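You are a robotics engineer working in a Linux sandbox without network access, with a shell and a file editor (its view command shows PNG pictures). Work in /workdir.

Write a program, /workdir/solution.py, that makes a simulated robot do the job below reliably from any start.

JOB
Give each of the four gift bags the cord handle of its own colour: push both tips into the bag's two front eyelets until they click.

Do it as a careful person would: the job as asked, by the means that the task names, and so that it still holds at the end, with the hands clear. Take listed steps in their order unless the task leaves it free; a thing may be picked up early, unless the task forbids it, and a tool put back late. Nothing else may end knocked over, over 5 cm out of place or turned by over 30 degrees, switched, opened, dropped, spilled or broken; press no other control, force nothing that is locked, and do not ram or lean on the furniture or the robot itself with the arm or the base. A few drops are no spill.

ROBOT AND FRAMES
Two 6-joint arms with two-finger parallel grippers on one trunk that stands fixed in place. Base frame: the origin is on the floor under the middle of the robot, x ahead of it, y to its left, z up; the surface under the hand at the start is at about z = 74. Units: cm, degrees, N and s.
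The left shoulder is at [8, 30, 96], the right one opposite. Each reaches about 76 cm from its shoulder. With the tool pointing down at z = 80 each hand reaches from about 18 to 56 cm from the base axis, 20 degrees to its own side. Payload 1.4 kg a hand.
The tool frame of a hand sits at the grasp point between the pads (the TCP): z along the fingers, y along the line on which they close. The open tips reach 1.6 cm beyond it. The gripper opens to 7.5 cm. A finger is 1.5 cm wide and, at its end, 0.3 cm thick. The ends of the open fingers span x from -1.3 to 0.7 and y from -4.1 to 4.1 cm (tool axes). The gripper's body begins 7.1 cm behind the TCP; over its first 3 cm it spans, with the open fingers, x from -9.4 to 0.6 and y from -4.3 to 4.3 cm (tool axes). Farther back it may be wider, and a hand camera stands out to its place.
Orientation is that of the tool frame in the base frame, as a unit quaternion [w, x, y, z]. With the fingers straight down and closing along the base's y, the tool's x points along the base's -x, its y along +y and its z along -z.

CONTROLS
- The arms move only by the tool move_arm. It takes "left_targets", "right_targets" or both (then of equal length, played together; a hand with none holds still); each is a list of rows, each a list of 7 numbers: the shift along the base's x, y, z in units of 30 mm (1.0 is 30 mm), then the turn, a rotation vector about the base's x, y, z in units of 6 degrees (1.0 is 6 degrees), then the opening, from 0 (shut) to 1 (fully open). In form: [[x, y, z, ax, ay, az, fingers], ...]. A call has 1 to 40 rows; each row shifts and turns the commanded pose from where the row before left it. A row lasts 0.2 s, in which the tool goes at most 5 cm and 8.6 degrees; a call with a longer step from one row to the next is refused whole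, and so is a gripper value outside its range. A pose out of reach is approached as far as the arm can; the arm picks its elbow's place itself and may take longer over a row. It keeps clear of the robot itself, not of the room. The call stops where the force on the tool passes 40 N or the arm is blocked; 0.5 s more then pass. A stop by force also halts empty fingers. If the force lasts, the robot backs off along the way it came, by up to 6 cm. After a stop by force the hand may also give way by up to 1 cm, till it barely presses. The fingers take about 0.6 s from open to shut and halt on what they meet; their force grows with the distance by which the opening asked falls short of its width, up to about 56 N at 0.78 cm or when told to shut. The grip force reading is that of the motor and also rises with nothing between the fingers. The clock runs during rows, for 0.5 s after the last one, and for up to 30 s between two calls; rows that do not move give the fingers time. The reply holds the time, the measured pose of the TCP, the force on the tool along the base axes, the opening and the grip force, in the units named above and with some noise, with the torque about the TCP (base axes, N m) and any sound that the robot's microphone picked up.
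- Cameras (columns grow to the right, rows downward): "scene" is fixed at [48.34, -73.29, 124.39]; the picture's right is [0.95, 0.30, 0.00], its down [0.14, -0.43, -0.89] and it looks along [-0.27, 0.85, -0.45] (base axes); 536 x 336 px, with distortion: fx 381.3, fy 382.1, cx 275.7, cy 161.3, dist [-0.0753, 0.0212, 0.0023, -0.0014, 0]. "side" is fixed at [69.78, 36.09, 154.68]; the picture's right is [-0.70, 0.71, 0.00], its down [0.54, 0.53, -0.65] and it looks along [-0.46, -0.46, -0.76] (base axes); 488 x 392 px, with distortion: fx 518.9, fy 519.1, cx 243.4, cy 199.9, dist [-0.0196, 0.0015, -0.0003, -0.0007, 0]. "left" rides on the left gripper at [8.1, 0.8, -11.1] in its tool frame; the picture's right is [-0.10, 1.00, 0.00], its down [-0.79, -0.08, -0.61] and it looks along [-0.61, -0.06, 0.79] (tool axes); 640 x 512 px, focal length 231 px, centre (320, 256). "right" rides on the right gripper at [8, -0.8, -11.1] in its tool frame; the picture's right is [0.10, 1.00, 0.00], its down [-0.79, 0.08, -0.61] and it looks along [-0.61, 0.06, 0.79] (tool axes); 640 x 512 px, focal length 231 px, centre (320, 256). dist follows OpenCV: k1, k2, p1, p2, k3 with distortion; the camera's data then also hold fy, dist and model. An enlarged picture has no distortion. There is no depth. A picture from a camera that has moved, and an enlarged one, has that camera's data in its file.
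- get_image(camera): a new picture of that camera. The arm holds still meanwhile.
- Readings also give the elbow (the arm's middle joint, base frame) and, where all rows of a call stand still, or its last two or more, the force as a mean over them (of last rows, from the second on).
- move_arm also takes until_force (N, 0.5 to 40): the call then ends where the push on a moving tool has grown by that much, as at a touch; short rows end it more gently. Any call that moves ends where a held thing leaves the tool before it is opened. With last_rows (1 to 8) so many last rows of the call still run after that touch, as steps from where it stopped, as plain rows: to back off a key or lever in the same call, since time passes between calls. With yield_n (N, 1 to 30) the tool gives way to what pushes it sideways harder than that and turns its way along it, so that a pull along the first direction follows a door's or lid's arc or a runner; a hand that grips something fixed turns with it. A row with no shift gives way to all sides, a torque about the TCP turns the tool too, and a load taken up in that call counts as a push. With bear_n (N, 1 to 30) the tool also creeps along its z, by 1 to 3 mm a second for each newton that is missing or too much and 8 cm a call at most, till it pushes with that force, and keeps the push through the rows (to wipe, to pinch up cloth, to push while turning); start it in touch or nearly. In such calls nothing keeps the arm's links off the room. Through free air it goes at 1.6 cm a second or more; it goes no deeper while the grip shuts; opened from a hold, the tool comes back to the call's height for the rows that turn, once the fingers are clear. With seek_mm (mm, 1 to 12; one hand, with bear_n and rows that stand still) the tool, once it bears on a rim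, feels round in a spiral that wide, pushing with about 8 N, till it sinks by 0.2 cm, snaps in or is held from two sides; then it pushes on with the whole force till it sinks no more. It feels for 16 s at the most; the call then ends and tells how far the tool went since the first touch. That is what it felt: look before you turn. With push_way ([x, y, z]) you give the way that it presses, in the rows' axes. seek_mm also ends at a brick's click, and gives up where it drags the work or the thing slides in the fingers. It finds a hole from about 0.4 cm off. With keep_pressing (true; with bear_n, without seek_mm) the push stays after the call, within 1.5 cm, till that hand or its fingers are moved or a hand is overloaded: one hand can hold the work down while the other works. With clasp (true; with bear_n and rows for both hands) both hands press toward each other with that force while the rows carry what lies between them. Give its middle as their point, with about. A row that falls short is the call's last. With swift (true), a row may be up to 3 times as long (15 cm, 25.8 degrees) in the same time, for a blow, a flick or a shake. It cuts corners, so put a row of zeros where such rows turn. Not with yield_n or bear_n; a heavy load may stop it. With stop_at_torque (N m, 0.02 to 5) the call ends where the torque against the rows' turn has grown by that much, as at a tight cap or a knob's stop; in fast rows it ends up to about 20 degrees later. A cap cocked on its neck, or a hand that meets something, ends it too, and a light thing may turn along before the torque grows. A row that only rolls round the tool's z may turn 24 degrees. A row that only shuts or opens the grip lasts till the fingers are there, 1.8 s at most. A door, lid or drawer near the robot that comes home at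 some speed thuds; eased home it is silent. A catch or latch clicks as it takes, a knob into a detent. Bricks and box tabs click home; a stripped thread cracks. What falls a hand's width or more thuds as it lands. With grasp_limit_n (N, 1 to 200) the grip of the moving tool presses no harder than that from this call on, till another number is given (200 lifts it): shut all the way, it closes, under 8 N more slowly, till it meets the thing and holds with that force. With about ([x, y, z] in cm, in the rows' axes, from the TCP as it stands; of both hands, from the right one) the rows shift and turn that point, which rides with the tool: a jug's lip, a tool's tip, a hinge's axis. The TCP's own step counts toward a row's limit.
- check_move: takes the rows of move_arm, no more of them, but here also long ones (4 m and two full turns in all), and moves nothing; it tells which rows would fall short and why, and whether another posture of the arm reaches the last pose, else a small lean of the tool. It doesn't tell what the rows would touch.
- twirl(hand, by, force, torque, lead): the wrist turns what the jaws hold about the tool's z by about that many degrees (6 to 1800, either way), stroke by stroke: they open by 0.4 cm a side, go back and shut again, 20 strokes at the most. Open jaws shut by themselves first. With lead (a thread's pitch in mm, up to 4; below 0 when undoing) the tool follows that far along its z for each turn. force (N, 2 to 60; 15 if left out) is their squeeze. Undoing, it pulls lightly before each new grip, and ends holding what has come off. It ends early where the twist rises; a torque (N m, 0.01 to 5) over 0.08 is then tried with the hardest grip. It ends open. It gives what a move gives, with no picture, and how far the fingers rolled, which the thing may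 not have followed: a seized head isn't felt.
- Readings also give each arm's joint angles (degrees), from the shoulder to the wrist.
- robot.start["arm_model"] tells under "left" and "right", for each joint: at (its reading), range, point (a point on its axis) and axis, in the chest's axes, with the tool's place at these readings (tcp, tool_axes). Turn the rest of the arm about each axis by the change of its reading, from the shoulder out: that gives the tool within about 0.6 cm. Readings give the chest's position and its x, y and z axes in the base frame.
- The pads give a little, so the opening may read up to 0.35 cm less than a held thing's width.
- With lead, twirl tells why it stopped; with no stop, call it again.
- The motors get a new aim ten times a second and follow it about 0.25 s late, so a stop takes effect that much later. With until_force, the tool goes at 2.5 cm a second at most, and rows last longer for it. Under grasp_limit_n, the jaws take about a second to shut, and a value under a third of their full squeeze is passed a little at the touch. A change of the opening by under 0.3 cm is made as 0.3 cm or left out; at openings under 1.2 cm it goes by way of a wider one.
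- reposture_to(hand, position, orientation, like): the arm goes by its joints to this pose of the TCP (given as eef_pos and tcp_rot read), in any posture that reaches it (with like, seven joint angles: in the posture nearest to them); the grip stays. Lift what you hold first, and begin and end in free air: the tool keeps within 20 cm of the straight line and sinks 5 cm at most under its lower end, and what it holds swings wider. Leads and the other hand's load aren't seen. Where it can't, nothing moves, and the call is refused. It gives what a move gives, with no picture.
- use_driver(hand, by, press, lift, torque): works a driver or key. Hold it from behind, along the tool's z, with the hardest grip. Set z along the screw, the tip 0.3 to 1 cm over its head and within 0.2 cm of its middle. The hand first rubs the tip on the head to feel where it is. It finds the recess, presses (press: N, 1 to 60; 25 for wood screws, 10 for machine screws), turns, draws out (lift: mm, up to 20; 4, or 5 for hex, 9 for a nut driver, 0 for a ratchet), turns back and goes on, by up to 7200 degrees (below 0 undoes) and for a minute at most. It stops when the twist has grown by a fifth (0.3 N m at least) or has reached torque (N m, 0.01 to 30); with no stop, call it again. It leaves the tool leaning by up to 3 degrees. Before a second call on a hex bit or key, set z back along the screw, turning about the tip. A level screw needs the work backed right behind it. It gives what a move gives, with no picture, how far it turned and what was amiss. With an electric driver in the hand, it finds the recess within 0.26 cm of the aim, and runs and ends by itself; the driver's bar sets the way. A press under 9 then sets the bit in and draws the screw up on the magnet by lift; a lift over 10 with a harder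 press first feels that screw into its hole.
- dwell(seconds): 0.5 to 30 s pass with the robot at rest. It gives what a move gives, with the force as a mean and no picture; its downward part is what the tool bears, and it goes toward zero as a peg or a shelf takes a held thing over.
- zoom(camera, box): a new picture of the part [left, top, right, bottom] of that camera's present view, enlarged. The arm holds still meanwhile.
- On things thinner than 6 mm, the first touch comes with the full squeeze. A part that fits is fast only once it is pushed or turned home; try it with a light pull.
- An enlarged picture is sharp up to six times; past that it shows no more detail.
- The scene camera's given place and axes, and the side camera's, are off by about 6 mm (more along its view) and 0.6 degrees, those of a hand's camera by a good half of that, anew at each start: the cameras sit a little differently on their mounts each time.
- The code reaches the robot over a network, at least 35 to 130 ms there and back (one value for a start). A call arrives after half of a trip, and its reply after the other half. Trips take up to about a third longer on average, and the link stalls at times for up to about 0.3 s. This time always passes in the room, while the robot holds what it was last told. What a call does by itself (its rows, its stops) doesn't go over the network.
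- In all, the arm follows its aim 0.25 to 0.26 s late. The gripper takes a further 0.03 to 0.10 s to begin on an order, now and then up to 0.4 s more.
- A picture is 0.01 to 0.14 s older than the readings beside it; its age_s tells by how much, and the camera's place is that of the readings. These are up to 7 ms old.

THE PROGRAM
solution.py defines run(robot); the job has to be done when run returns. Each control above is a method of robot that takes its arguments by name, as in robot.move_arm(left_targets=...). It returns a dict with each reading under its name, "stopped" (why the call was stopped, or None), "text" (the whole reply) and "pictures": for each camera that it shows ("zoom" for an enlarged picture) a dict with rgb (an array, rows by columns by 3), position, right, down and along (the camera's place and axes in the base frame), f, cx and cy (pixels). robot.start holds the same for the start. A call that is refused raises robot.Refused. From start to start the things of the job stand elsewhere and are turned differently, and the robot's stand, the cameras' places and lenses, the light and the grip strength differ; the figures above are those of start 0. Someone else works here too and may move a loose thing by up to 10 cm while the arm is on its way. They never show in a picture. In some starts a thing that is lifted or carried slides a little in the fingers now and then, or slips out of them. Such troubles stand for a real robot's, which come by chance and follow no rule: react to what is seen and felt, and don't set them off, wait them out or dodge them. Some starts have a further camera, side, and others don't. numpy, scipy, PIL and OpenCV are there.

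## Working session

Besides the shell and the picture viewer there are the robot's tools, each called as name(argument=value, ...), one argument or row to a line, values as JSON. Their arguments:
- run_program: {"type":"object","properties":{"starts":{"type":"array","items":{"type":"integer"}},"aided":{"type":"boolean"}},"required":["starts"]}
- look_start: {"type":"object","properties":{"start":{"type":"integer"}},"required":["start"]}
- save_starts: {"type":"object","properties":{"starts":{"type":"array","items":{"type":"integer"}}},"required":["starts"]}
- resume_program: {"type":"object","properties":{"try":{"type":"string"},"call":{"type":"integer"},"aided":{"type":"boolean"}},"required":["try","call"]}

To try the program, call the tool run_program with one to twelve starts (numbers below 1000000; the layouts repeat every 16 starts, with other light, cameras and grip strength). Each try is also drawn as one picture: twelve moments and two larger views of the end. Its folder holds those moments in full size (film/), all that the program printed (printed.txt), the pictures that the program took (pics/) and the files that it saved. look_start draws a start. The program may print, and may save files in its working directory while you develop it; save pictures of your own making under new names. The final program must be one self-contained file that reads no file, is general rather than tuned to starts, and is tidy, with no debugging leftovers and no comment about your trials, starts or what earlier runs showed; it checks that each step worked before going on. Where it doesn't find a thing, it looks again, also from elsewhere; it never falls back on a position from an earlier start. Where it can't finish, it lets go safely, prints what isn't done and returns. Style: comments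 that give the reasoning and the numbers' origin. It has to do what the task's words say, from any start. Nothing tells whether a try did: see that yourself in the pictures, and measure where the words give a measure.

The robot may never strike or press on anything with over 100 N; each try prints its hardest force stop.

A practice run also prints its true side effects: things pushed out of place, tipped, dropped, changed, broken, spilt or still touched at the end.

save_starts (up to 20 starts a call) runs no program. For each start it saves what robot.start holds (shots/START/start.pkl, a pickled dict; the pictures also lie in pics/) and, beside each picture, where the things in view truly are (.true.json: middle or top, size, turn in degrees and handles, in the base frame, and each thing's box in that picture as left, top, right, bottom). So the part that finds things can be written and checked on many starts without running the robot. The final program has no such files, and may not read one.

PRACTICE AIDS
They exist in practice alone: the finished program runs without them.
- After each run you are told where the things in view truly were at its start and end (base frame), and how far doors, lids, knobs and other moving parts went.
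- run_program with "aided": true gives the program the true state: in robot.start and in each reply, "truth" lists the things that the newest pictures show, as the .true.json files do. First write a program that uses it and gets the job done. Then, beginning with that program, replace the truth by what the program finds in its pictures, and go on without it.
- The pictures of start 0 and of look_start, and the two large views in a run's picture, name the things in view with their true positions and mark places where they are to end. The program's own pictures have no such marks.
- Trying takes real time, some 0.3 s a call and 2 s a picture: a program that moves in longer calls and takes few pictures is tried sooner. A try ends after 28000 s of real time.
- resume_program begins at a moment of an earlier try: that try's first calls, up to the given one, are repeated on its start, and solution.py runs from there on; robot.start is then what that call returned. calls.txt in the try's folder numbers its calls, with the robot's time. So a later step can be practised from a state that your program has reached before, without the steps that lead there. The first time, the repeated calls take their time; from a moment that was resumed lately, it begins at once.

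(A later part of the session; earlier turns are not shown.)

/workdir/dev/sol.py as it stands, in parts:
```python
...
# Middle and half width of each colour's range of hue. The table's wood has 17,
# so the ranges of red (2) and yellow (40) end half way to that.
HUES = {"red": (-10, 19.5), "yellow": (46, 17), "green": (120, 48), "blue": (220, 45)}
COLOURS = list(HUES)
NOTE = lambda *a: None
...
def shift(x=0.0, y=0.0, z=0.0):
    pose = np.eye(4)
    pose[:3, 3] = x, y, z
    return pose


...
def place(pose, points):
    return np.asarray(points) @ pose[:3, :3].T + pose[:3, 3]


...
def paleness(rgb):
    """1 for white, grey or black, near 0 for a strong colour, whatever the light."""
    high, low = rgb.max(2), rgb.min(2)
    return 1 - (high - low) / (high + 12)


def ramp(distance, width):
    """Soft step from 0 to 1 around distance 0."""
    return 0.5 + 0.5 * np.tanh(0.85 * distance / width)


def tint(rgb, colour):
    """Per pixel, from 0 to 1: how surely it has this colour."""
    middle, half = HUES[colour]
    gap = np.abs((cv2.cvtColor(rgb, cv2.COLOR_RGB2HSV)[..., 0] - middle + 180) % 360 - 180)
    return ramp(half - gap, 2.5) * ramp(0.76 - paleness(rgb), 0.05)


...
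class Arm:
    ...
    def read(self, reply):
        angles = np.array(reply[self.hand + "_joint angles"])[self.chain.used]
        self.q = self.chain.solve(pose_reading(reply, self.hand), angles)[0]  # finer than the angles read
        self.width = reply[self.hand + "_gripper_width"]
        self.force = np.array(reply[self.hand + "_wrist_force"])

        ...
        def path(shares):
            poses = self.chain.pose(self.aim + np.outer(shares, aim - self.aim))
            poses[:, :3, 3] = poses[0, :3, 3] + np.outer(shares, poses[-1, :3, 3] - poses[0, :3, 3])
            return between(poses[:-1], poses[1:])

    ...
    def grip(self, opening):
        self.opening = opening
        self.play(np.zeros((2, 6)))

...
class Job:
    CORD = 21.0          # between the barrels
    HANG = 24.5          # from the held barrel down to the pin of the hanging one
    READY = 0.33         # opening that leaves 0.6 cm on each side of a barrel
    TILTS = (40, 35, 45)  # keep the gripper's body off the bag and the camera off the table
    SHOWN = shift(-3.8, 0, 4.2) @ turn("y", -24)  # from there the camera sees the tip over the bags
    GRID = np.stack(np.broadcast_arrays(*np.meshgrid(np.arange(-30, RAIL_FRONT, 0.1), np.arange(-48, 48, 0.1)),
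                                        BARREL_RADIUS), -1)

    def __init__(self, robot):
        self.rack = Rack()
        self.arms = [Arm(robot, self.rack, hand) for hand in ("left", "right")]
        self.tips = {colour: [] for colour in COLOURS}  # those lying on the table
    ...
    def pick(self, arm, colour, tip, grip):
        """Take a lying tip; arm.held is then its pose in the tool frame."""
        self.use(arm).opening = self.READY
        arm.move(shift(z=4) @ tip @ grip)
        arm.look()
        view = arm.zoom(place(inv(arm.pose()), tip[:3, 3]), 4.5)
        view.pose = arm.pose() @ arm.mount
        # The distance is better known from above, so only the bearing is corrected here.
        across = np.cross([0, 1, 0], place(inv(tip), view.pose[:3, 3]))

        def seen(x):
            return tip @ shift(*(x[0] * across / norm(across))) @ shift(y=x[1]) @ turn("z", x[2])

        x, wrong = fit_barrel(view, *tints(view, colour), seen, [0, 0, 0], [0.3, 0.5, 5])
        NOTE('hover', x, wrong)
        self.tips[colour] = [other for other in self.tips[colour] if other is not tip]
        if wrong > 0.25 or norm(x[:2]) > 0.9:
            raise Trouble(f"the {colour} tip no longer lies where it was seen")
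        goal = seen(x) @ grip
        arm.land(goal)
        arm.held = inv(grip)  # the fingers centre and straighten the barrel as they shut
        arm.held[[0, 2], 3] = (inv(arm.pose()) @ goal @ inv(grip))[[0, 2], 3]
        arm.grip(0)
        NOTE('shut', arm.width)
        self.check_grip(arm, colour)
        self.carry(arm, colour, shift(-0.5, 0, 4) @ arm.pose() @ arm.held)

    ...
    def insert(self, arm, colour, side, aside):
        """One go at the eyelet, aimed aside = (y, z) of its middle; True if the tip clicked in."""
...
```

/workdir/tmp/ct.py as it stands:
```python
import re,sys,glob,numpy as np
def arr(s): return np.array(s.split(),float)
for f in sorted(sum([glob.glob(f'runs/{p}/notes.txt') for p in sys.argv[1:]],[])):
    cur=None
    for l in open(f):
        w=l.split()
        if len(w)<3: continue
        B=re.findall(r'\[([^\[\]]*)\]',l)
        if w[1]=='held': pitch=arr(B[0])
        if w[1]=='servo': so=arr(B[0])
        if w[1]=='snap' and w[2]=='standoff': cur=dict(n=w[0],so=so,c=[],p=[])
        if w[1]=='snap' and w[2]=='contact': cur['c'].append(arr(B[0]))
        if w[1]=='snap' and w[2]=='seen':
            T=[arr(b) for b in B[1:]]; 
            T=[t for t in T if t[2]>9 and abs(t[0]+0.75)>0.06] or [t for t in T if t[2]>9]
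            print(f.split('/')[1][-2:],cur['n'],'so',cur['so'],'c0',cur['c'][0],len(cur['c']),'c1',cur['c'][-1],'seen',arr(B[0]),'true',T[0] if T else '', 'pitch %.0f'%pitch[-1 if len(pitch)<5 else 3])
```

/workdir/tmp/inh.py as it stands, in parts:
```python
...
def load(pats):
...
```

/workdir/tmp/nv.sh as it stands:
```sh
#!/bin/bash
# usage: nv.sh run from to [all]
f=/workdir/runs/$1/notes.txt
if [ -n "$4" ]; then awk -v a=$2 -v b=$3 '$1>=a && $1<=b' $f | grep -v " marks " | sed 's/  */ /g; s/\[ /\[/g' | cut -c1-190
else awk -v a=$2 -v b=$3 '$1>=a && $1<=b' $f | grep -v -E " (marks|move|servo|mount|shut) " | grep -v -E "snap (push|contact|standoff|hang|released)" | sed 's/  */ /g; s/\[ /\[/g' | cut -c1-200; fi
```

View /workdir/tmp/m.png

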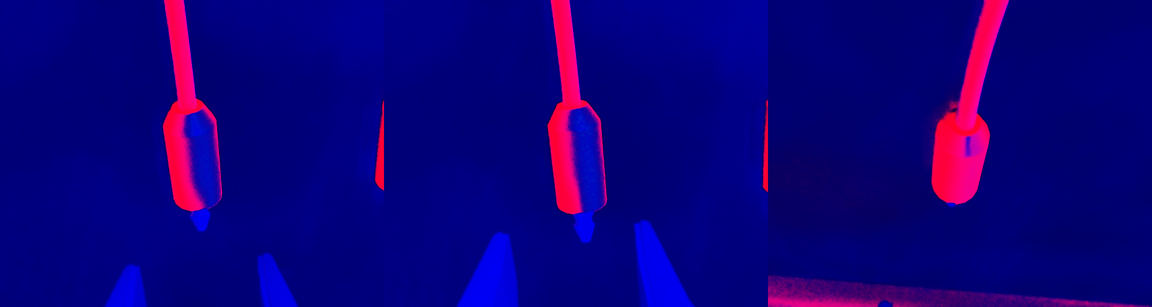

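```bash
cd /workdir && python3 -c "
import sys; sys.path.insert(0,'dev')
import sol,cv2,numpy as np,glob
from PIL import Image
H=[]
for f in sorted(glob.glob('runs/0[12][089]_start*/pics/022_right.png')):
    rgb=np.array(Image.open(f).convert('RGB')).astype(np.float32)
    h=cv2.cvtColor(rgb,cv2.COLOR_RGB2HSV)[...,0]; p=sol.paleness(rgb)
    m=cv2.erode(np.uint8((p<0.65)&(h>72)&(h<185)),np.ones((3,3)))>0
    b=cv2.erode(np.uint8((p<0.65)&(h>185)&(h<280)),np.ones((3,3)))>0
    print(f[5:16],np.percentile(h[m],[1,50,99]).round(),np.percentile(h[b],[1,50,99]).round())
"
python3 - <<'EOF'
s=open('/workdir/dev/sol.py').read()
def rep(a,b):
    global s
    assert s.count(a)==1,(s.count(a),a)
    s=s.replace(a,b)
rep('''# so the ranges of red (2) and yellow (40) end half way to that.
HUES = {"red": (-10, 19.5), "yellow": (46, 17), "green": (120, 48), "blue": (220, 45)}''',
'''# so the ranges of red (2) and yellow (40; up to 70 in glare) end half way to that.
HUES = {"red": (-10, 19.5), "yellow": (56, 27), "green": (130, 42), "blue": (220, 45)}''')
rep('''    return ramp(half - gap, 2.5) * ramp(0.76 - paleness(rgb), 0.05)''',
'''    glare = ramp(rgb.max(2) - 225, 10)  # it pales a colour
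    return ramp(half - gap, 2.5) * ramp(0.76 + 0.1 * glare - paleness(rgb), 0.05)''')
rep('''        arm.grip(0)
        NOTE('shut', arm.width)
''','''        arm.grip(self.TOUCHING)  # a light grip first, in which the barrel can still straighten
        with suppress(Trouble):  # the jolt of the full squeeze may set off the force stop
            arm.grip(0)
        NOTE('shut', arm.width)
''')
rep('''    TILTS = (40''','''    TOUCHING = 0.14      # opening 0.15 cm short of a barrel's width: about 10 N
    TILTS = (40''')
open('/workdir/dev/sol.py','w').write(s)
EOF
```

```text
018_start0/ [107. 129. 133.] [215. 217. 220.]
018_start1/ [114. 132. 136.] [216. 219. 222.]
018_start2/ [112. 131. 152.] [216. 219. 222.]
018_start3/ [104. 129. 133.] [218. 219. 224.]
019_start2/ [111. 131. 150.] [216. 219. 222.]
019_start3/ [104. 129. 133.] [218. 219. 224.]
019_start5/ [107. 131. 135.] [217. 219. 223.]
020_start6/ [ 98. 126. 129.] [217. 218. 223.]
020_start7/ [102. 128. 131.] [216. 218. 222.]
020_start8/ [107. 129. 133.] [218. 219. 224.]
020_start9/ [108. 128. 131.] [218. 219. 222.]
```

run_program(
  starts=[10,11,12,13,14,15],
  aided=true,
)

```text
start 10: the program ran to its end; ended at 438 s after 289 calls; force stops 0; side effects: none; picture: runs/021_start10/film.png
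truly, at the start (base frame, cm): red cord handle middle [36.9, 0.1, 74.3]; red handle tip middle [43.7, -1.1, 74.6], turned -121.0 degrees; red handle tip middle [41.1, -5.4, 74.6], turned -121.0 degrees; yellow cord handle middle [33.6, 20.9, 74.3]; yellow handle tip middle [40.5, 20.3, 74.6], turned -116.0 degrees; yellow handle tip middle [38.3, 15.8, 74.6], turned -116.0 degrees; blue cord handle middle [30.4, -12.7, 73.9]; blue handle tip middle [37.1, -11.3, 74.6], turned -99.0 degrees; blue handle tip middle [36.3, -16.2, 74.6], turned -99.0 degrees; green cord handle middle [41.0, 12.0, 74.3]; green handle tip middle [47.9, 12.8, 74.6], turned -104.0 degrees; green handle tip middle [46.6, 8.0, 74.6], turned -104.0 degrees; feed plate middle [52.5, 36.5, 75.3], turned 0.0 degrees; bridge middle [44.5, 44.2, 74.6], turned -90.0 degrees
truly, at the end (base frame, cm): red cord handle middle [47.9, 20.0, 81.3]; red handle tip middle [51.3, 17.4, 85.3], turned 90.0 degrees; red handle tip middle [51.3, 22.4, 85.3], turned -90.0 degrees; yellow cord handle middle [47.9, 7.2, 81.3]; yellow handle tip middle [51.3, 4.8, 85.3], turned -90.0 degrees; yellow handle tip middle [51.3, 9.8, 85.3], turned 90.0 degrees; blue cord handle middle [47.9, -5.5, 81.2]; blue handle tip middle [51.2, -7.8, 85.3], turned -90.0 degrees; blue handle tip middle [51.2, -2.8, 85.3], turned 90.0 degrees; green cord handle middle [48.0, -18.1, 81.2]; green handle tip middle [51.3, -15.4, 85.3], turned -85.0 degrees; green handle tip middle [51.3, -20.4, 85.3], turned -90.0 degrees; bridge middle [44.5, 44.2, 74.6], turned -90.0 degrees; bridge middle [44.5, 49.8, 74.6], turned -90.0 degrees; bearing block middle [42.3, 56.8, 75.3], turned -90.0 degrees; feed plate middle [52.5, 36.5,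 75.3], turned 0.0 degrees
the left arm didn't get through its move; looking again
done {'red': [1, 0], 'yellow': [0, 1], 'green': [0, 1], 'blue': [0, 1]} clock 438.4

start 11: the program ran to its end; ended at 531 s after 345 calls; force stops 1, the hardest at 40 N; side effects: none; picture: runs/021_start11/film.png
truly, at the start (base frame, cm): red cord handle middle [35.3, -3.8, 74.3]; red handle tip middle [40.7, 0.5, 74.6], turned -72.0 degrees; red handle tip middle [42.2, -4.2, 74.6], turned -72.0 degrees; yellow cord handle middle [30.6, 9.1, 74.0]; yellow handle tip middle [36.7, 12.1, 74.6], turned -86.0 degrees; yellow handle tip middle [37.1, 7.1, 74.6], turned -86.0 degrees; blue cord handle middle [35.6, -16.5, 74.3]; blue handle tip middle [42.5, -17.5, 74.6], turned -119.0 degrees; blue handle tip middle [40.0, -21.9, 74.6], turned -119.0 degrees; green cord handle middle [37.8, 8.5, 74.3]; green handle tip middle [42.9, 13.3, 74.6], turned -76.0 degrees; green handle tip middle [44.1, 8.5, 74.6], turned -76.0 degrees
truly, at the end (base frame, cm): red cord handle middle [47.9, 19.7, 81.2]; red handle tip middle [51.3, 17.4, 85.3], turned -90.0 degrees; red handle tip middle [51.3, 22.4, 85.3], turned 90.0 degrees; yellow cord handle middle [47.9, 7.4, 81.3]; yellow handle tip middle [51.3, 4.8, 85.4], turned 90.0 degrees; yellow handle tip middle [51.3, 9.8, 85.3], turned -90.0 degrees; blue cord handle middle [48.0, -5.1, 81.1]; blue handle tip middle [51.3, -2.8, 85.3], turned -90.0 degrees; blue handle tip middle [51.3, -7.8, 85.3], turned 90.0 degrees; green cord handle middle [48.0, -17.8, 81.3]; green handle tip middle [51.3, -20.4, 85.3], turned -90.0 degrees; green handle tip middle [51.3, -15.4, 85.3], turned 90.0 degrees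; bridge middle [44.5, 44.2, 74.6], turned -90.0 degrees; bridge middle [44.5, 49.8, 74.6], turned -90.0 degrees; feed plate middle [52.5, 36.5, 75.3], turned 0.0 degrees; side cheek middle [60.0, 45.0, 78.1], turned -90.0 degrees
the right arm didn't get through its move; looking again
the right arm didn't get through its move; looking again
done {'red': [0, 1], 'yellow': [1, 0], 'green': [0, 1], 'blue': [1, 0]} clock 530.6

start 12: the program ran to its end; ended at 806 s after 476 calls; force stops 0; side effects: none; picture: runs/021_start12/film.png
truly, at the start (base frame, cm): red cord handle middle [32.3, 3.4, 74.3]; red handle tip middle [39.2, 3.2, 74.6], turned -112.0 degrees; red handle tip middle [37.3, -1.4, 74.6], turned -112.0 degrees; yellow cord handle middle [34.7, 25.6, 74.3]; yellow handle tip middle [39.0, 31.0, 74.6], turned -60.0 degrees; yellow handle tip middle [41.5, 26.7, 74.6], turned -60.0 degrees; blue cord handle middle [27.6, -10.2, 74.3]; blue handle tip middle [33.5, -6.6, 74.6], turned -80.0 degrees; blue handle tip middle [34.4, -11.5, 74.6], turned -80.0 degrees; green cord handle middle [28.5, 13.1, 74.3]; green handle tip middle [33.4, 17.9, 74.6], turned -67.0 degrees; green handle tip middle [35.4, 13.3, 74.6], turned -67.0 degrees; feed plate middle [47.5, 46.5, 75.3], turned 0.0 degrees; bridge middle [39.5, 54.2, 74.6], turned -90.0 degrees
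truly, at the end (base frame, cm): red cord handle middle [42.9, 30.1, 81.2]; red handle tip middle [46.3, 27.4, 85.3], turned 90.0 degrees; red handle tip middle [46.3, 32.4, 85.3], turned -90.0 degrees; yellow cord handle middle [43.0, 17.0, 81.2]; yellow handle tip middle [46.3, 19.8, 85.3], turned 83.0 degrees; yellow handle tip middle [46.3, 14.8, 85.3], turned -90.0 degrees; blue cord handle middle [42.9, 4.8, 81.2]; blue handle tip middle [46.3, 2.2, 85.3], turned 90.0 degrees; blue handle tip middle [46.3, 7.2, 85.3], turned -90.0 degrees; green cord handle middle [42.9, -8.1, 81.2]; green handle tip middle [46.1, -5.4, 85.3], turned 85.0 degrees; green handle tip middle [46.3, -10.4, 85.3], turned -90.0 degrees; bridge middle [39.5, 54.2, 74.6], turned -90.0 degrees; feed plate middle [47.5, 46.5, 75.3], turned 0.0 degrees; bridge middle [39.5, 59.8, 74.6], turned -90.0 degrees; side cheek middle [55.0, 55.0, 78.1], turned -90.0 degrees
no blue tip is to be seen; looking again
no blue tip is to be seen; looking again
no blue tip is to be seen; looking again
no blue tip is to be seen; looking again
no blue tip is to be seen; looking again
no blue tip is to be seen; looking again
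done {'red': [1, 0], 'yellow': [0, 1], 'green': [0, 1], 'blue': [0]} clock 806.3

start 13: the program ran to its end; ended at 433 s after 277 calls; force stops 0; side effects: none; picture: runs/021_start13/film.png
truly, at the start (base frame, cm): red cord handle middle [37.0, -2.6, 74.3]; red handle tip middle [42.8, 1.1, 74.6], turned -79.0 degrees; red handle tip middle [43.8, -3.8, 74.6], turned -79.0 degrees; yellow cord handle middle [32.3, 10.8, 74.3]; yellow handle tip middle [38.7, 13.4, 74.6], turned -89.0 degrees; yellow handle tip middle [38.8, 8.4, 74.6], turned -89.0 degrees; blue cord handle middle [37.7, -19.8, 74.3]; blue handle tip middle [44.6, -20.3, 74.6], turned -116.0 degrees; blue handle tip middle [42.5, -24.8, 74.6], turned -116.0 degrees; green cord handle middle [39.8, 4.8, 74.3]; green handle tip middle [44.5, 9.8, 74.6], turned -65.0 degrees; green handle tip middle [46.7, 5.3, 74.6], turned -65.0 degrees
truly, at the end (base frame, cm): red cord handle middle [48.0, 19.6, 81.2]; red handle tip middle [51.3, 22.4, 85.3], turned 88.0 degrees; red handle tip middle [51.3, 17.4, 85.3], turned -90.0 degrees; yellow cord handle middle [48.0, 7.0, 81.2]; yellow handle tip middle [51.3, 9.8, 85.3], turned 88.0 degrees; yellow handle tip middle [51.3, 4.8, 85.3], turned -90.0 degrees; blue cord handle middle [47.9, -5.0, 81.2]; blue handle tip middle [51.2, -2.8, 85.3], turned -90.0 degrees; blue handle tip middle [51.3, -7.8, 85.3], turned 94.0 degrees; green cord handle middle [48.0, -17.6, 81.2]; green handle tip middle [51.3, -15.4, 85.3], turned -90.0 degrees; green handle tip middle [51.3, -20.4, 85.3], turned 92.0 degrees; bridge middle [44.5, 44.2, 74.6], turned -90.0 degrees; bridge middle [44.5, 49.8, 74.6], turned -90.0 degrees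; bearing block middle [42.3, 56.8, 75.3], turned -90.0 degrees; feed plate middle [52.5, 36.5, 75.3], turned 0.0 degrees
done {'red': [0, 1], 'yellow': [0, 1], 'green': [1, 0], 'blue': [1, 0]} clock 432.8

start 14: the program ran to its end; ended at 480 s after 299 calls; force stops 2, the hardest at 40 N; side effects: none; picture: runs/021_start14/film.png
truly, at the start (base frame, cm): red cord handle middle [34.1, -7.0, 74.3]; red handle tip middle [40.3, -4.0, 74.6], turned -85.0 degrees; red handle tip middle [40.8, -8.9, 74.6], turned -85.0 degrees; yellow cord handle middle [33.1, 22.0, 74.3]; yellow handle tip middle [40.0, 22.8, 74.6], turned -104.0 degrees; yellow handle tip middle [38.8, 18.0, 74.6], turned -104.0 degrees; blue cord handle middle [41.3, -14.3, 74.3]; blue handle tip middle [48.2, -14.4, 74.6], turned -112.0 degrees; blue handle tip middle [46.4, -19.1, 74.6], turned -112.0 degrees; green cord handle middle [38.0, 14.0, 74.3]; green handle tip middle [44.6, 12.0, 74.6], turned -128.0 degrees; green handle tip middle [41.5, 8.0, 74.6], turned -128.0 degrees; feed plate middle [52.5, 36.5, 75.3], turned 0.0 degrees; bridge middle [44.5, 44.2, 74.6], turned -90.0 degrees
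truly, at the end (base frame, cm): red cord handle middle [48.0, 19.6, 81.2]; red handle tip middle [51.3, 22.4, 85.3], turned 89.0 degrees; red handle tip middle [51.3, 17.4, 85.3], turned -90.0 degrees; yellow cord handle middle [47.9, 7.5, 81.3]; yellow handle tip middle [51.3, 4.8, 85.3], turned 89.0 degrees; yellow handle tip middle [51.2, 9.8, 85.3], turned -90.0 degrees; blue cord handle middle [48.0, -5.5, 81.1]; blue handle tip middle [51.3, -2.8, 85.3], turned -93.0 degrees; blue handle tip middle [51.3, -7.8, 85.3], turned -90.0 degrees; green cord handle middle [48.0, -17.7, 81.2]; green handle tip middle [51.3, -20.4, 85.3], turned 90.0 degrees; green handle tip middle [51.3, -15.4, 85.3], turned -90.0 degrees; bridge middle [44.5, 44.2, 74.6], turned -90.0 degrees; bridge middle [44.5, 49.8, 74.6], turned -90.0 degrees; feed plate middle [52.5, 36.5, 75.3], turned 0.0 degrees; bearing block middle [42.3, 56.8, 75.3], turned -90.0 degrees
the left arm didn't get through its move; looking again
the left arm didn't get through its move; looking again
done {'red': [0, 1], 'yellow': [1, 0], 'green': [1, 0], 'blue': [0, 1]} clock 480.4

start 15: the program ran to its end; ended at 1018 s after 644 calls; force stops 0; side effects: none; picture: runs/021_start15/film.png
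truly, at the start (base frame, cm): red cord handle middle [37.7, 0.0, 74.3]; red handle tip middle [44.4, 1.5, 74.6], turned -98.0 degrees; red handle tip middle [43.7, -3.4, 74.6], turned -98.0 degrees; yellow cord handle middle [29.6, 20.4, 73.4]; yellow handle tip middle [36.1, 20.6, 74.6], turned -109.0 degrees; yellow handle tip middle [34.4, 15.9, 74.6], turned -109.0 degrees; blue cord handle middle [33.0, -19.3, 74.3]; blue handle tip middle [38.9, -15.7, 74.6], turned -80.0 degrees; blue handle tip middle [39.8, -20.6, 74.6], turned -80.0 degrees; green cord handle middle [38.5, 7.9, 74.3]; green handle tip middle [44.4, 11.6, 74.6], turned -80.0 degrees; green handle tip middle [45.3, 6.7, 74.6], turned -80.0 degrees
truly, at the end (base frame, cm): red cord handle middle [47.9, 20.0, 81.1]; red handle tip middle [51.3, 17.4, 85.3], turned 90.0 degrees; red handle tip middle [51.2, 22.4, 85.3], turned -91.0 degrees; yellow cord handle middle [47.9, 7.2, 81.3]; yellow handle tip middle [51.3, 4.8, 85.3], turned -90.0 degrees; yellow handle tip middle [51.3, 9.8, 85.3], turned 90.0 degrees; blue cord handle middle [47.9, -5.2, 81.2]; blue handle tip middle [51.2, -7.8, 85.3], turned 97.0 degrees; blue handle tip middle [51.3, -2.8, 85.3], turned 90.0 degrees; green cord handle middle [47.9, -18.0, 81.2]; green handle tip middle [51.3, -20.4, 85.3], turned -90.0 degrees; green handle tip middle [51.3, -15.4, 85.3], turned 90.0 degrees; bridge middle [44.5, 44.2, 74.6], turned -90.0 degrees; bridge middle [44.5, 49.8, 74.6], turned -90.0 degrees; bearing block middle [42.3, 56.8, 75.3], turned -90.0 degrees; feed plate middle [52.5, 36.5, 75.3], turned 0.0 degrees
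the right arm didn't get through its move; looking again
the left arm didn't get through its move; looking again
the blue tip didn't click; looking again
the left arm didn't get through its move; looking again
the left arm didn't get through its move; looking again
done {'red': [1, 0], 'yellow': [0, 1], 'green': [0, 1], 'blue': [0, 1]} clock 1018.4
```

```bash
cd /workdir && cat > tmp/tr.sh <<'EOF'
#!/bin/bash
# usage: tr.sh PATTERN [lines before]
for f in /workdir/runs/$1/notes.txt; do
  if grep -q trouble $f; then echo "== $(basename $(dirname $f))"; grep -v -E " (marks|urgency) " $f | grep -B${2:-3} --no-group-separator "snap trouble" | sed 's/  */ /g; s/\[ /\[/g; s/(the readings are from.*//; s/approached as far as the arm can//' | cut -c1-${3:-170}; fi
done
EOF
chmod +x tmp/tr.sh; tmp/tr.sh '021_start1[014]' 3; grep -E "review" runs/021_start12/notes.txt
```

```text
== 021_start10
180 move left [-9.02 15.91 2.07] [0.18 -0.05 0.14 -0.27 -0.48 0.16] [-0.03 -0.07 0.06 -0.56 -0.02 0.19] [-0.64 1. 0.11 -1. 0.56 -1. ] [-0.6 -0.5 2.3]
181 land [-0.14 -0.04 -0.16 -0.13 0.44 0.12] [-1.7 0.8 1.7]
182 >> ['stopped in row 2 (left hand): the held thing left the tool; the commanded pose is now the measured one'] stopped in row 2 (left hand): the held thing left the to
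183 snap trouble the left arm didn't get through its move | [-8.1 15.3 0.6] 149 90 | [-0.7 21.4 11.3] 0 89
== 021_start11
187 move right [-9.03 7.3 2.12] [0.18 -0.05 0.03 -0.1 -0.09 -0.3 ] [-0.12 0.18 -0.44 0.3 0.22 0.08] [1. 1. 1. 1. -1. -1.] [0.3 0. 0.8]
188 land [0.22 -0.07 -0.14 -0.09 -0.05 -0.26] [-2.1 -2.5 3.2]
189 >> ['stopped in row 2 (right hand): the held thing left the tool; the commanded pose is now the measured one'] stopped in row 2 (right hand): the held thing left the 
190 snap trouble the right arm didn't get through its move | [-9.1 12.3 0.6] 14 90 | [-7.9 7.7 0.6] 14 90
298 move right [-8.29 -16.61 2.09] [0.11 -0.03 0.14 0.44 -0.21 -0.04] [-0.25 -0.12 0.04 -0.23 -0.43 0.02] [0.61 1. 1. -1. -1. -0.79] [-0.4 0. 1.3]
299 land [0.04 -0.09 -0.08 0.13 0.4 -0.44] [-0.6 -0.9 3.5]
300 >> ['stopped in row 2 (right hand): the held thing left the tool; the commanded pose is now the measured one'] stopped in row 2 (right hand): the held thing left the 
301 snap trouble the right arm didn't get through its move | [-0.7 -21.4 11.3] 0 90 | [-7.9 -15.5 0.6] 238 90
== 021_start14
88 land [-0.04 -0.05 -0.17 -0.02 0.66 -0.11] [-1.1 1.9 3.7]
90 shut 1.04
91 >> ['stopped in row 3 (left hand): the force on the tool passed its limit at 40 N 
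92 snap trouble the left arm didn't get through its move | [-12. 21.9 0.6] -14 90 | [-13.2 17. 0.6] -14 90
255 move left [-10.1 1.25 2.01] [-0.01 0.07 -0.05 0.5 0.19 -0.03] [0.02 0.26 -0.41 0.58 0.2 -0.09] [-0.12 1. 1. -1. 1. 1. ] [-0.4 0.3 1.5]
256 land [-0.16 0.09 -0.16 0.79 0.56 -0.15] [-0.4 0. 4.4]
257 >> ['stopped in row 2 (left hand): the held thing left the tool; the commanded pose is now the measured one'] stopped in row 2 (left hand): the held thing left the to
258 snap trouble the left arm didn't get through its move | [-8.9 1.8 0.6] 203 91 | [-0.8 8.8 11.3] 0 89
292 review green True [0 0]
294 review blue True [0.   0.77]
471 review red True [0 0]
473 review yellow True [0.   0.64]
475 review blue True [0 0]
```

```bash
cd /workdir && tmp/tr.sh '021_start15' 3;  python3 tmp/ct.py '021_start15' | cut -c1-150
```

```text
== 021_start15
25 move right [-14.03 -16.77 2.06] [-0.1 -0.07 -0.14 -0.38 0.24 0.27] [0.01 0.22 0. 0.1 -0.01 -0.35] [-0.53 1. 1. -1. 0.24 1. ] [0.9 -0.2 1.7]
26 land [-0.15 -0.07 -0.16 -0.77 0.66 0.44] [0. -0.4 3.1]
27 >> ['stopped in row 2 (right hand): the held thing left the tool; the commanded pose is now the measured one'] stopped in row 2 (right hand): the held thing left the t
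28 snap trouble the right arm didn't get through its move | [-13. -16.9 0.6] 10 90 | [-12.2 -21.6 0.6] 10 90
109 move left [-16.84 19.74 1.99] [-0.02 -0.06 0. -0.14 0.09 -0.13] [0. -0.02 -0.05 0.12 -0.21 0.02] [-1. 1. 1. -1. 0.58 -0.16] [0.1 -0.4 2.7]
110 land [-0.17 -0.03 -0.15 -0.01 0.66 -0.06] [-0.7 0.8 4.8]
111 >> ['stopped in row 2 (left hand): the held thing left the tool; the commanded pose is now the measured one'] stopped in row 2 (left hand): the held thing left the to
112 snap trouble the left arm didn't get through its move | [-15.9 19.9 0.6] -18 90 | [-17.6 14.9 0.6] -19 90
469 move right [-3.12 -3.93 12.27] [-0.83 -0.65 0.03 -1.64 1.89 -0.46] [0.14 -0.9 -0.13 3.76 0.44 0.48] [1. -1. 1. -1. 1. 1.] [9.9 5.3 -4.1]
469 snap push 0 [0.26 0.7 0.05] False | [-1. -3.8 11.2] 0 92 | [-8.8 -9.9 0.6] -1 90
470 move right [-4.52 -3.81 12.27] [-2.01 -0.65 0.13 -3.53 3.5 0.79] [1.11 -2.04 0.07 6.91 0.49 -0.03] [1. -1. 1. 1. 1. 1.] [18.5 5.7 -10.4]
471 snap trouble the blue tip didn't click | [-1. -3.8 11.2] -1 94 | [-8.8 -9.9 0.6] -1 90
518 move left [-10.1 9.93 1.92] [-0.02 -0.08 0.02 -0.05 0.07 -0.09] [0.09 -0.02 -0.09 0.16 -0.07 0.05] [0.1 1. -0.45 -1. -0.37 0.15] [-1.6 1.3 0.9]
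520 land [-0.27 0.15 -0.3 0.35 0.65 -0.13] [-5.9 2.4 6.4]
521 >> ['stopped in row 2 (left hand): the held thing left the tool; the commanded pose is now the measured one'] stopped in row 2 (left hand): the held thing left the to
522 snap trouble the left arm didn't get through its move | [-0.7 3.8 11.3] -1 91 | [-8.9 10.4 0.6] 182 90
531 move left [-9.94 10. 1.97] [-0.03 0.09 0.02 0.1 -0.28 0.17] [0.05 -0.1 0.32 -0.37 0.32 0.04] [1. 1. 1. -1. 1. 0.59] [0.6 -0.7 1.8]
533 land [-0.19 0.18 -0.26 0.29 0.96 -0.05] [-1.2 0.8 5.3]
534 >> ['stopped in row 2 (left hand): the held thing left the tool; the commanded pose is now the measured one'] stopped in row 2 (left hand): the held thing left the to
535 snap trouble the left arm didn't get through its move | [-0.7 3.8 11.3] -1 91 | [-8.9 10.5 0.6] 183 90
15 56 so [-0.44  0.05 -0.1 ] c0 [ 0.05  0.03 -0.15] 3 c1 [ 0.09  0.01 -0.14] seen [ 0.41  0.01 -0.14] true [-1.3 21.4 11.2] pitch 0
15 91 so [-0.4  -0.13  0.08] c0 [ 0.04  0.09 -0.1 ] 3 c1 [ 0.19  0.05 -0.09] seen [ 0.6  -0.   -0.09] true [-1.2 16.4 11.2] pitch 0
15 138 so [-0.4   0.02  0.02] c0 [ 0.13 -0.01 -0.01] 3 c1 [ 0.13 -0.01 -0.01] seen [ 0.62 -0.   -0.07] true [ -1.2 -21.4  11.3] pitch -0
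15 166 so [-0.47  0.    0.06] c0 [ 0.13 -0.05 -0.01] 3 c1 [ 0.13 -0.05 -0.01] seen [ 0.48 -0.03 -0.03] true [ -1.3 -16.4  11.3] pitch 0
15 201 so [-0.37 -0.    0.17] c0 [ 0.15 -0.02  0.01] 3 c1 [ 0.15 -0.02  0.01] seen [ 0.45 -0.01 -0.  ] true [-1.3 -3.8 11.3] pitch 0
15 232 so [ 0.72 -0.01  0.12] c0 [0.61 0.23 0.11] 3 c1 [0.6  0.19 0.12] seen [ 0.69 -0.    0.11] true [-1.  -3.8 11.4] pitch 0
15 270 so [-0.67 -0.23 -0.04] c0 [ 0.15 -0.03  0.01] 3 c1 [ 0.15 -0.03  0.01] seen [ 0.49 -0.01 -0.01] true [-1.2 -3.8 11.3] pitch 0
15 301 so [-0.08 -0.32  0.22] c0 [ 0.12 -0.01 -0.  ] 3 c1 [ 0.12 -0.01 -0.  ] seen [ 0.54 -0.01 -0.02] true [-1.2 -3.8 11.3] pitch 0
15 336 so [-0.7  -0.28 -0.18] c0 [ 0.12 -0.1  -0.1 ] 3 c1 [ 0.23 -0.1  -0.09] seen [ 0.5  -0.03 -0.13] true [-1.2 -3.8 11.3] pitch -0
15 370 so [-0.15 -0.12  0.09] c0 [ 0.01 -0.03  0.07] 3 c1 [ 0.01 -0.03  0.07] seen [ 0.52 -0.04  0.13] true [-1.2 -3.8 11.3] pitch -0
15 405 so [-0.75 -0.3  -0.29] c0 [ 0.14 -0.15 -0.02] 3 c1 [ 0.24 -0.1   0.  ] seen [ 0.46 -0.14 -0.01] true [-1.3 -3.8 11.3] pitch -0
15 439 so [-0.16 -0.41  0.03] c0 [ 0.   -0.16 -0.15] 3 c1 [ 0.26  0.16 -0.01] seen [ 0.48  0.11 -0.02] true [-1.2 -3.8 11.3] pitch -0
15 500 so [-0.34 -0.13  0.17] c0 [ 0.1   0.02 -0.07] 3 c1 [ 0.1   0.02 -0.07] seen [ 0.53 -0.01 -0.06] true [-1.3  3.8 11.3] pitch 0
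15 556 so [-0.49 -0.01 -0.  ] c0 [ 0.1  -0.    0.04] 3 c1 [ 0.1  -0.    0.04] seen [0.62 0.   0.01] true [-1.1  8.8 11.3] pitch -0
15 587 so [-0.16 -0.15  0.22] c0 [ 0.07  0.08 -0.01] 3 c1 [ 0.08  0.02 -0.02] seen [ 0.48 -0.   -0.01] true [-1.3 -8.8 11.3] pitch -0
15 619 so [-0.56  0.02  0.04] c0 [ 0.11  0.03 -0.09] 3 c1 [ 0.2   0.08 -0.07] seen [ 0.54 -0.01 -0.06] true [-1.2 -3.8 11.3] pitch 0
```

```bash
cd /workdir && cat > tmp/pu.py <<'EOF'
import sys,glob,re
for f in sorted(glob.glob(f'/workdir/runs/{sys.argv[1]}/notes.txt')):
    out=[];n=None
    for l in open(f):
        if ' snap seen ' in l: n=0; done='True' in l.split('|')[0]; F=10
        elif n is not None and ' snap push ' in l and not done:
            n+=1; F=l.split()[3]; done='True' in l.split('|')[0]
        elif ' snap relaxed' in l and n is not None:
            out.append(f"{n}@{F}{'' if done else 'X'}"); n=None
    print(f.split('/')[-2],' '.join(out))
EOF
python3 tmp/pu.py '02[01]_*'; tmp/nv.sh 021_start15 199 234 all | grep -E "snap|>>" | cut -c1-100
```

```text
020_start6 1@12 0@10 1@12 3@14 1@12 1@12 1@12X 1@12X 4@14 1@12
020_start7 1@12 1@12 3@14 1@12 4@14 3@14 2@12 3@14
020_start8 2@12 3@14 3@14 1@12 2@12 5@16 3@14 2@12
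020_start9 4@14 3@14 5@16 6@16 2@12 1@12 2@12 2@12
021_start10 2@12 1@12 2@12 1@12 1@12 1@12 4@14 4@14
021_start11 6@16 0@10X 5@16 1@12 4@14 1@12 2@12 1@12 5@16
021_start12 2@12 1@12 4@14 3@14 1@12 6@16 2@12 5@16
021_start13 4@14 4@14 1@12 1@12 1@12 1@12 1@12 1@12
021_start14 3@14 2@12 1@12 1@12 1@12 1@12 1@12 2@12
021_start15 5@16 1@12 1@12 4@14 21@20X 21@20X 21@20X 21@20X 21@20X 21@20X 21@20X 21@20X 2@12 1@12 4@14 3@14
201 snap standoff | [-2.1 -3.8 11.5] 0 90 | [-8.8 -10.2 0.6] 178 90
202 snap push 0 [0.15 -0.02 0.01] False | [-1.6 -3.8 11.3] 0 90 | [-8.8 -10.1 0.6] 178 90
202 snap contact [0.15 -0.02 0.01] | [-1.6 -3.8 11.3] 0 90 | [-8.8 -10.1 0.6] 178 90
202 snap contact [0.15 -0.02 0.01] | [-1.6 -3.8 11.3] 0 90 | [-8.8 -10.1 0.6] 178 90
202 snap contact [0.15 -0.02 0.01] | [-1.6 -3.8 11.3] 0 90 | [-8.8 -10.1 0.6] 178 90
203 snap push 4 [0.4 -0.18 0.05] False | [-1.5 -3.8 11.3] 0 90 | [-8.8 -10.1 0.6] 178 90
204 snap push 10 [0.75 -0.29 0.14] False | [-1.3 -3.8 11.3] 0 90 | [-8.8 -10.1 0.6] 178 90
205 snap seen [0.45 -0.01 -0. ] False | [-1.3 -3.8 11.3] 0 90 | [-8.8 -10.1 0.6] 178 90
206 snap push 12 [0.74 -0.08 0.17] False | [-1.1 -3.8 11.3] 0 89 | [-8.8 -10.1 0.6] 178 90
207 snap push 12 [0.66 0.01 0.07] False | [-1.1 -3.8 11.3] 0 89 | [-8.8 -10.1 0.6] 178 90
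208 snap push 14 [0.99 -0.12 0.18] False | [-1. -3.8 11.3] 0 89 | [-8.8 -10. 0.6] 178 90
209 snap push 14 [0.83 -0.03 0.1 ] False | [-1. -3.8 11.3] 0 89 | [-8.8 -10. 0.6] 178 90
210 snap push 16 [1.04 -0.2 0.21] False | [-1. -3.8 11.3] 0 90 | [-8.8 -10. 0.6] 178 90
211 snap push 16 [0.86 -0.12 0.11] False | [-1. -3.8 11.3] 0 89 | [-8.8 -10. 0.6] 178 90
212 snap push 18 [1.1 -0.2 0.26] False | [-1. -3.8 11.3] 0 90 | [-8.8 -10. 0.6] 177 90
213 snap push 18 [0.92 -0.16 0.15] False | [-1. -3.8 11.3] 0 89 | [-8.8 -10. 0.6] 177 90
214 snap push 20 [1.16 -0.26 0.28] False | [-1. -3.8 11.3] 0 90 | [-8.8 -10. 0.6] 177 90
215 snap push 20 [0.98 -0.17 0.16] False | [-1. -3.8 11.3] 0 89 | [-8.8 -10. 0.6] 177 90
216 snap push 20 [1.15 -0.28 0.29] False | [-1. -3.8 11.3] 0 90 | [-8.8 -10. 0.6] 177 90
217 snap push 20 [0.94 -0.21 0.15] False | [-1. -3.8 11.3] 0 89 | [-8.8 -10. 0.6] 177 90
218 snap push 20 [1.15 -0.24 0.3 ] False | [-1. -3.8 11.3] 0 90 | [-8.8 -10. 0.6] 177 90
219 snap push 20 [0.95 -0.17 0.15] False | [-1. -3.8 11.3] 0 89 | [-8.8 -10. 0.6] 177 90
220 snap push 20 [1.16 -0.28 0.3 ] False | [-1. -3.8 11.3] 0 90 | [-8.8 -10. 0.6] 177 90
221 snap push 20 [0.97 -0.19 0.16] False | [-1. -3.8 11.3] 0 89 | [-8.8 -10. 0.6] 177 90
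222 snap push 20 [1.16 -0.25 0.28] False | [-1. -3.8 11.3] 0 90 | [-8.8 -10. 0.6] 177 90
223 snap push 20 [0.96 -0.18 0.15] False | [-1. -3.8 11.3] 0 89 | [-8.8 -10. 0.6] 177 90
224 snap push 20 [1.16 -0.26 0.28] False | [-1. -3.8 11.3] 0 90 | [-8.8 -10. 0.6] 177 90
225 snap push 20 [0.96 -0.17 0.16] False | [-1. -3.8 11.3] 0 90 | [-8.8 -10. 0.6] 177 90
226 snap push 20 [1.11 -0.26 0.32] False | [-1. -3.8 11.3] 0 90 | [-8.8 -10. 0.6] 177 90
227 snap relaxed [0.5 0.23 -0.06] False | [-1. -3.8 11.3] 0 90 | [-8.8 -10. 0.6] 177 90
228 snap push 0 [0.29 0.59 0.06] False | [-1. -3.8 11.2] -1 92 | [-8.8 -10. 0.6] 177 90
232 snap standoff | [-1. -3.8 11.4] 0 88 | [-8.8 -10. 0.6] 177 90
233 snap push 0 [0.61 0.23 0.11] False | [-1. -3.8 11.4] 0 88 | [-8.8 -10. 0.6] 177 90
233 snap contact [0.61 0.23 0.11] | [-1. -3.8 11.4] 0 88 | [-8.8 -10. 0.6] 177 90
234 snap contact [0.62 0.19 0.12] | [-1. -3.8 11.4] 0 88 | [-8.8 -10. 0.6] 177 90
```

```bash
cd /workdir && grep -E " (held|land|shut|grasp|hover) " runs/021_start15/notes.txt | sed 's/  */ /g; s/\[ /\[/g' | awk '$1>=175 && $1<=620' | cut -c1-100; python3 -c "
import pickle,numpy as np
np.set_printoptions(precision=2,suppress=True,linewidth=200)
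from numpy.linalg import inv
D=pickle.load(open('runs/021_start15/inhand.pkl','rb'))
for d in D:
    h=inv(d['held']); print(d['n'],d['colour'],d['hand'],d['width'],'corner',h[:3,:3]@[0.53,0,1.61]+h[:3,3],'front corner',h[:3,:3]@[-1.3,0,1.61]+h[:3,3],np.degrees(np.arcsin(d['held'][2,0])).round(1))
"; ls runs/021_start15/pics | grep png | awk -F_ '$1>=222 && $1<=275' | tr '\n' ' '
```

```text
179 grasp blue right 0.0 [-13.5 -17. ] 11.68
182 hover [-0.38 0.53 0.07] 0.02
186 land [-0.31 -0.06 -0.23 -0.29 1.11 0.27] [-3.4 -1.6 9.6]
188 shut 1.1
196 held [-0.26 0.01 0.09 0. 1.79 0. ] 0.69 0.75
265 held [0. 0. -0. 0. 3.91 0. ] 0.73 0.7
331 held [-0.07 -0.02 0.02 -0. 2.35 -0.25] 0.74 0.67
400 held [-0.01 0.02 0.01 -0. 0.79 0. ] 0.75 0.67
478 grasp yellow left 0.1 [-16.33 20.06] -19.68
482 hover [0.09 -0.26 1.57] 0.0
485 land [-0.09 0.06 -0.14 0.04 0.68 -0.17] [-0.3 1.3 2.4]
487 shut 1.06
495 held [-0.03 -0.02 -0.1 0. 0.07 0. ] 0.74 0.65
513 grasp yellow left 0.0 [-9.49 10.28] 1.98
516 hover [-0.18 -0.15 -0.12] 0.0
520 land [-0.27 0.15 -0.3 0.35 0.65 -0.13] [-5.9 2.4 6.4]
521 >> ['stopped in row 2 (left hand): the held thing left the tool; the commanded pose is now the m
526 grasp yellow left 0.0 [-9.36 10.36] 2.74
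529 hover [-0.13 -0.15 -0.12] 0.0
533 land [-0.19 0.18 -0.26 0.29 0.96 -0.05] [-1.2 0.8 5.3]
534 >> ['stopped in row 2 (left hand): the held thing left the tool; the commanded pose is now the m
539 grasp yellow left 0.0 [-9.32 10.43] 3.75
542 hover [-0.14 -0.15 0.28] 0.0
546 land [-0.25 0.15 -0.24 0.29 0.84 -0.07] [-3.1 -0.2 6.4]
548 shut 1.08
551 held [-0.08 -0.01 0.07 -0. 0.54 -0.25] 0.72 0.67
566 grasp blue left 0.33 [-8.4 -4.52] -0.14
569 hover [0.04 -0.06 1.28] 0.02
572 land [-0.11 0.19 -0.14 0.66 0.64 -0.33] [0. 0.5 2.4]
574 shut 1.06
582 held [-0.08 -0.01 -0.03 -0. 0.5 -0.25] 0.74 0.7
603 grasp blue left 0.0 [-9.63 -0.16] 7.12
606 hover [0.01 -0.02 -0.77] 0.01
609 land [-0.1 0. -0.15 0.38 0.33 -0.07] [-1.7 0.2 3.2]
611 shut 1.1
614 held [0.05 -0. -0.02 0. 0.21 0. ] 0.69 0.68
51 red left 1.06 corner [ 0.05  0.   -0.35] front corner [1.46 0.   0.82] 40.0
86 red left 1.06 corner [ 0.02  0.   -0.5 ] front corner [1.42 0.   0.67] 40.0
133 green right 1.04 corner [ 0.02  0.   -0.54] front corner [1.42 0.   0.64] 40.0
161 green right 1.06 corner [-0.12  0.   -0.59] front corner [1.29 0.   0.59] 40.0
196 blue right 1.04 corner [ 0.19  0.   -0.45] front corner [1.59 0.   0.73] 40.0
265 blue right 1.08 corner [ 0.47 -0.01 -0.53] front corner [ 1.83 -0.01  0.69] 41.8
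331 blue right 1.06 corner [ 0.5  -0.01 -0.49] front corner [ 1.78 -0.01  0.82] 45.7
400 blue right 1.08 corner [ 0.59  0.01 -0.48] front corner [1.82 0.02 0.88] 48.0
495 yellow left 1.06 corner [-0.04  0.   -0.53] front corner [1.36 0.   0.65] 40.0
551 yellow left 1.06 corner [ 0.1   0.   -0.43] front corner [1.5  0.   0.74] 40.0
582 blue left 1.06 corner [-0.03  0.   -0.53] front corner [1.37 0.   0.64] 40.0
614 blue left 1.04 corner [-0.05  0.   -0.53] front corner [1.35 0.   0.65] 40.0
227_scene.png 229_zoom.png 231_right.png 234_right.png 238_right.png 268_right.png 275_right.png 
```

```bash
cd /workdir && cat > tmp/corner.py <<'EOF'
import sys,glob,pickle,re,numpy as np
sys.path.insert(0,'/workdir/dev'); import sol
from numpy.linalg import inv
from scipy.spatial.transform import Rotation
R=[]
for d in sorted(sum((glob.glob(f'/workdir/runs/{p}') for p in sys.argv[1:]),[])):
    D={x['n']:x for x in pickle.load(open(d+'/inhand.pkl','rb'))}
    cur=None
    for l in open(d+'/notes.txt'):
        w=l.split()
        if len(w)<2: continue
        if w[1]=='land': land=np.array(re.findall(r'\[([^]]*)\]',l)[0].split(),float)
        if w[1]=='hover': hov=np.array(re.findall(r'\[([^]]*)\]',l)[0].split(),float)
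        if w[1]=='held':
            v=np.array(re.findall(r'\[([^]]*)\]',l)[0].split(),float)
            M=sol.shift(*v[:3]); M[:3,:3]=Rotation.from_rotvec(v[3:],degrees=True).as_matrix()
            h=inv(D[int(w[0])]['held']@M); cur=dict(c=sol.place(h,[0.53,0,1.61]),dx=v[0],dz=v[2],p=v[4],n=None,run=d[-7:],land=land,hov=hov)
        if cur and ' snap seen ' in l: cur['n']=0; done='True' in l.split('|')[0]
        elif cur and cur['n'] is not None and ' snap push ' in l and not done: cur['n']+=1; done='True' in l.split('|')[0]
        elif cur and ' snap relaxed' in l and cur['n'] is not None: cur['ok']=done; R.append(cur); cur=None
R.sort(key=lambda r:r['c'][0])
print(' '.join('%.2f/%.2f:%d%s'%(r['c'][0],r['c'][2],r['n'],'' if r['ok'] else 'X') for r in R))
A=np.array([[r['c'][0],r['c'][2],r['dx'],r['dz'],r['land'][0],r['hov'][0]] for r in R])
print('corner x,z, dx, dz, land x, hover x'); print(A.mean(0).round(2),A.std(0).round(2)); print(np.corrcoef(A.T).round(2))
EOF
python3 tmp/corner.py '020_*' '021_*'
```

```text
-0.48/-0.51:1 -0.44/-0.49:1 -0.38/-0.51:1 -0.31/-0.50:1 -0.31/-0.47:1 -0.29/-0.53:2 -0.29/-0.53:4 -0.27/-0.51:4 -0.27/-0.51:5 -0.25/-0.48:2 -0.24/-0.54:2 -0.23/-0.51:1 -0.23/-0.48:3 -0.22/-0.53:3 -0.22/-0.52:1 -0.19/-0.52:1 -0.19/-0.50:1 -0.19/-0.52:2 -0.17/-0.50:1 -0.17/-0.52:2 -0.15/-0.53:3 -0.15/-0.50:1 -0.15/-0.52:2 -0.15/-0.57:1 -0.14/-0.52:4 -0.14/-0.51:1 -0.14/-0.50:1 -0.13/-0.39:4 -0.12/-0.52:5 -0.12/-0.53:6 -0.12/-0.53:2 -0.11/-0.49:1X -0.11/-0.49:3 -0.11/-0.51:2 -0.10/-0.48:4 -0.10/-0.51:3 -0.10/-0.48:1 -0.10/-0.52:1 -0.10/-0.52:1 -0.09/-0.52:1 -0.08/-0.51:3 -0.08/-0.52:1 -0.07/-0.53:6 -0.07/-0.51:4 -0.07/-0.51:2 -0.06/-0.52:1 -0.06/-0.53:0X -0.02/-0.52:3 -0.02/-0.53:5 -0.01/-0.52:5 -0.01/-0.43:2 -0.00/-0.52:4 0.00/-0.51:0 0.02/-0.55:4 0.02/-0.50:2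 0.02/-0.51:1 0.04/-0.51:1 0.04/-0.53:1 0.05/-0.52:3 0.05/-0.53:3 0.06/-0.50:4 0.06/-0.52:1 0.08/-0.53:2 0.11/-0.55:1 0.12/-0.54:5 0.12/-0.51:3 0.12/-0.55:1 0.13/-0.52:1 0.13/-0.53:1 0.14/-0.55:4 0.14/-0.52:1 0.15/-0.52:1 0.16/-0.53:1 0.19/-0.50:1 0.20/-0.53:2 0.21/-0.54:2 0.24/-0.56:4 0.27/-0.53:1 0.27/-0.54:5 0.28/-0.54:3 0.35/-0.53:6 0.35/-0.33:2 0.47/-0.52:21X 0.50/-0.49:21X 0.59/-0.48:21X 0.61/-0.49:21X
corner x,z, dx, dz, land x, hover x
[-0.02 -0.51  0.02 -0.01 -0.13 -0.05] [0.21 0.03 0.12 0.06 0.13 0.09]
[[ 1.   -0.   -0.63  0.38 -0.73 -0.49]
 [-0.    1.    0.25 -0.19 -0.14 -0.03]
 [-0.63  0.25  1.   -0.27  0.09  0.11]
 [ 0.38 -0.19 -0.27  1.   -0.32 -0.37]
 [-0.73 -0.14  0.09 -0.32  1.    0.33]
 [-0.49 -0.03  0.11 -0.37  0.33  1.  ]]
```

```bash
cd /workdir && grep -n ">>" runs/020_start6/notes.txt runs/021_start1*/notes.txt | grep -v -E "heard: snap'\] None|held thing|limit at" | cut -c1-260; grep -B9 -m1 "relaxed.*False" runs/021_start11/notes.txt | grep -v -E "marks| move " | sed 's/  */ /g' | cut -c1-110;  grep -B4 -m1 "relaxed.*False" runs/020_start6/notes.txt | grep -v -E "marks" | sed 's/  */ /g' | cut -c1-150
```

```text
75 snap contact [-0.01 -0.3 -0.15] | [-0.7 -3.8 11.3] 0 92 | [-1.7 -9.1 11.2] 184 88
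76 snap contact [ 0.03 -0.16 -0.19] | [-0.7 -3.8 11.3] 0 92 | [-1.7 -9. 11.1] 185 88
77 snap contact [ 0.05 -0.01 -0.19] | [-0.7 -3.8 11.3] 0 92 | [-1.7 -8.9 11.1] 185 88
79 snap push 4 [ 0.17 -0.05 -0.17] False | [-0.7 -3.8 11.3] 0 92 | [-1.7 -8.9 11.1] 186 88
80 snap push 10 [ 0.36 -0.06 -0.08] False | [-0.7 -3.8 11.3] 0 92 | [-1.7 -8.9 11.1] 186 88
81 snap seen [ 0.02 -0.07 -0.23] False | [-0.7 -3.8 11.3] 0 92 | [-1.7 -8.9 11.1] 186 88
82 snap relaxed [-0.35 -0.07 -0.35] False | [-0.7 -3.8 11.3] 0 92 | [-1.7 -8.9 11.1] 186 88
255 snap seen [ 0.55 -0. 0. ] False | [-9.1 2.4 0.6] 179 90 | [-1.2 8.8 11.3] 0 89
256 move right [-2. 8.62 12.37] [ 0.21 0.07 -0.2 1.11 0.73 -0.06] [-0.5 0.11 0.18 -0.63 -1.29 0.3 ] [-1. -1. 1. -1. -1. 1.] [-8.8 5.5 1.4]
256 snap push 12 [ 0.8 -0.08 0.23] False | [-9. 2.5 0.6] 179 90 | [-1.1 8.8 11.3] 0 90
257 snap relaxed [ 0.26 0.25 -0.05] False | [-9. 2.5 0.6] 179 90 | [-1.1 8.8 11.3] 0 90
```

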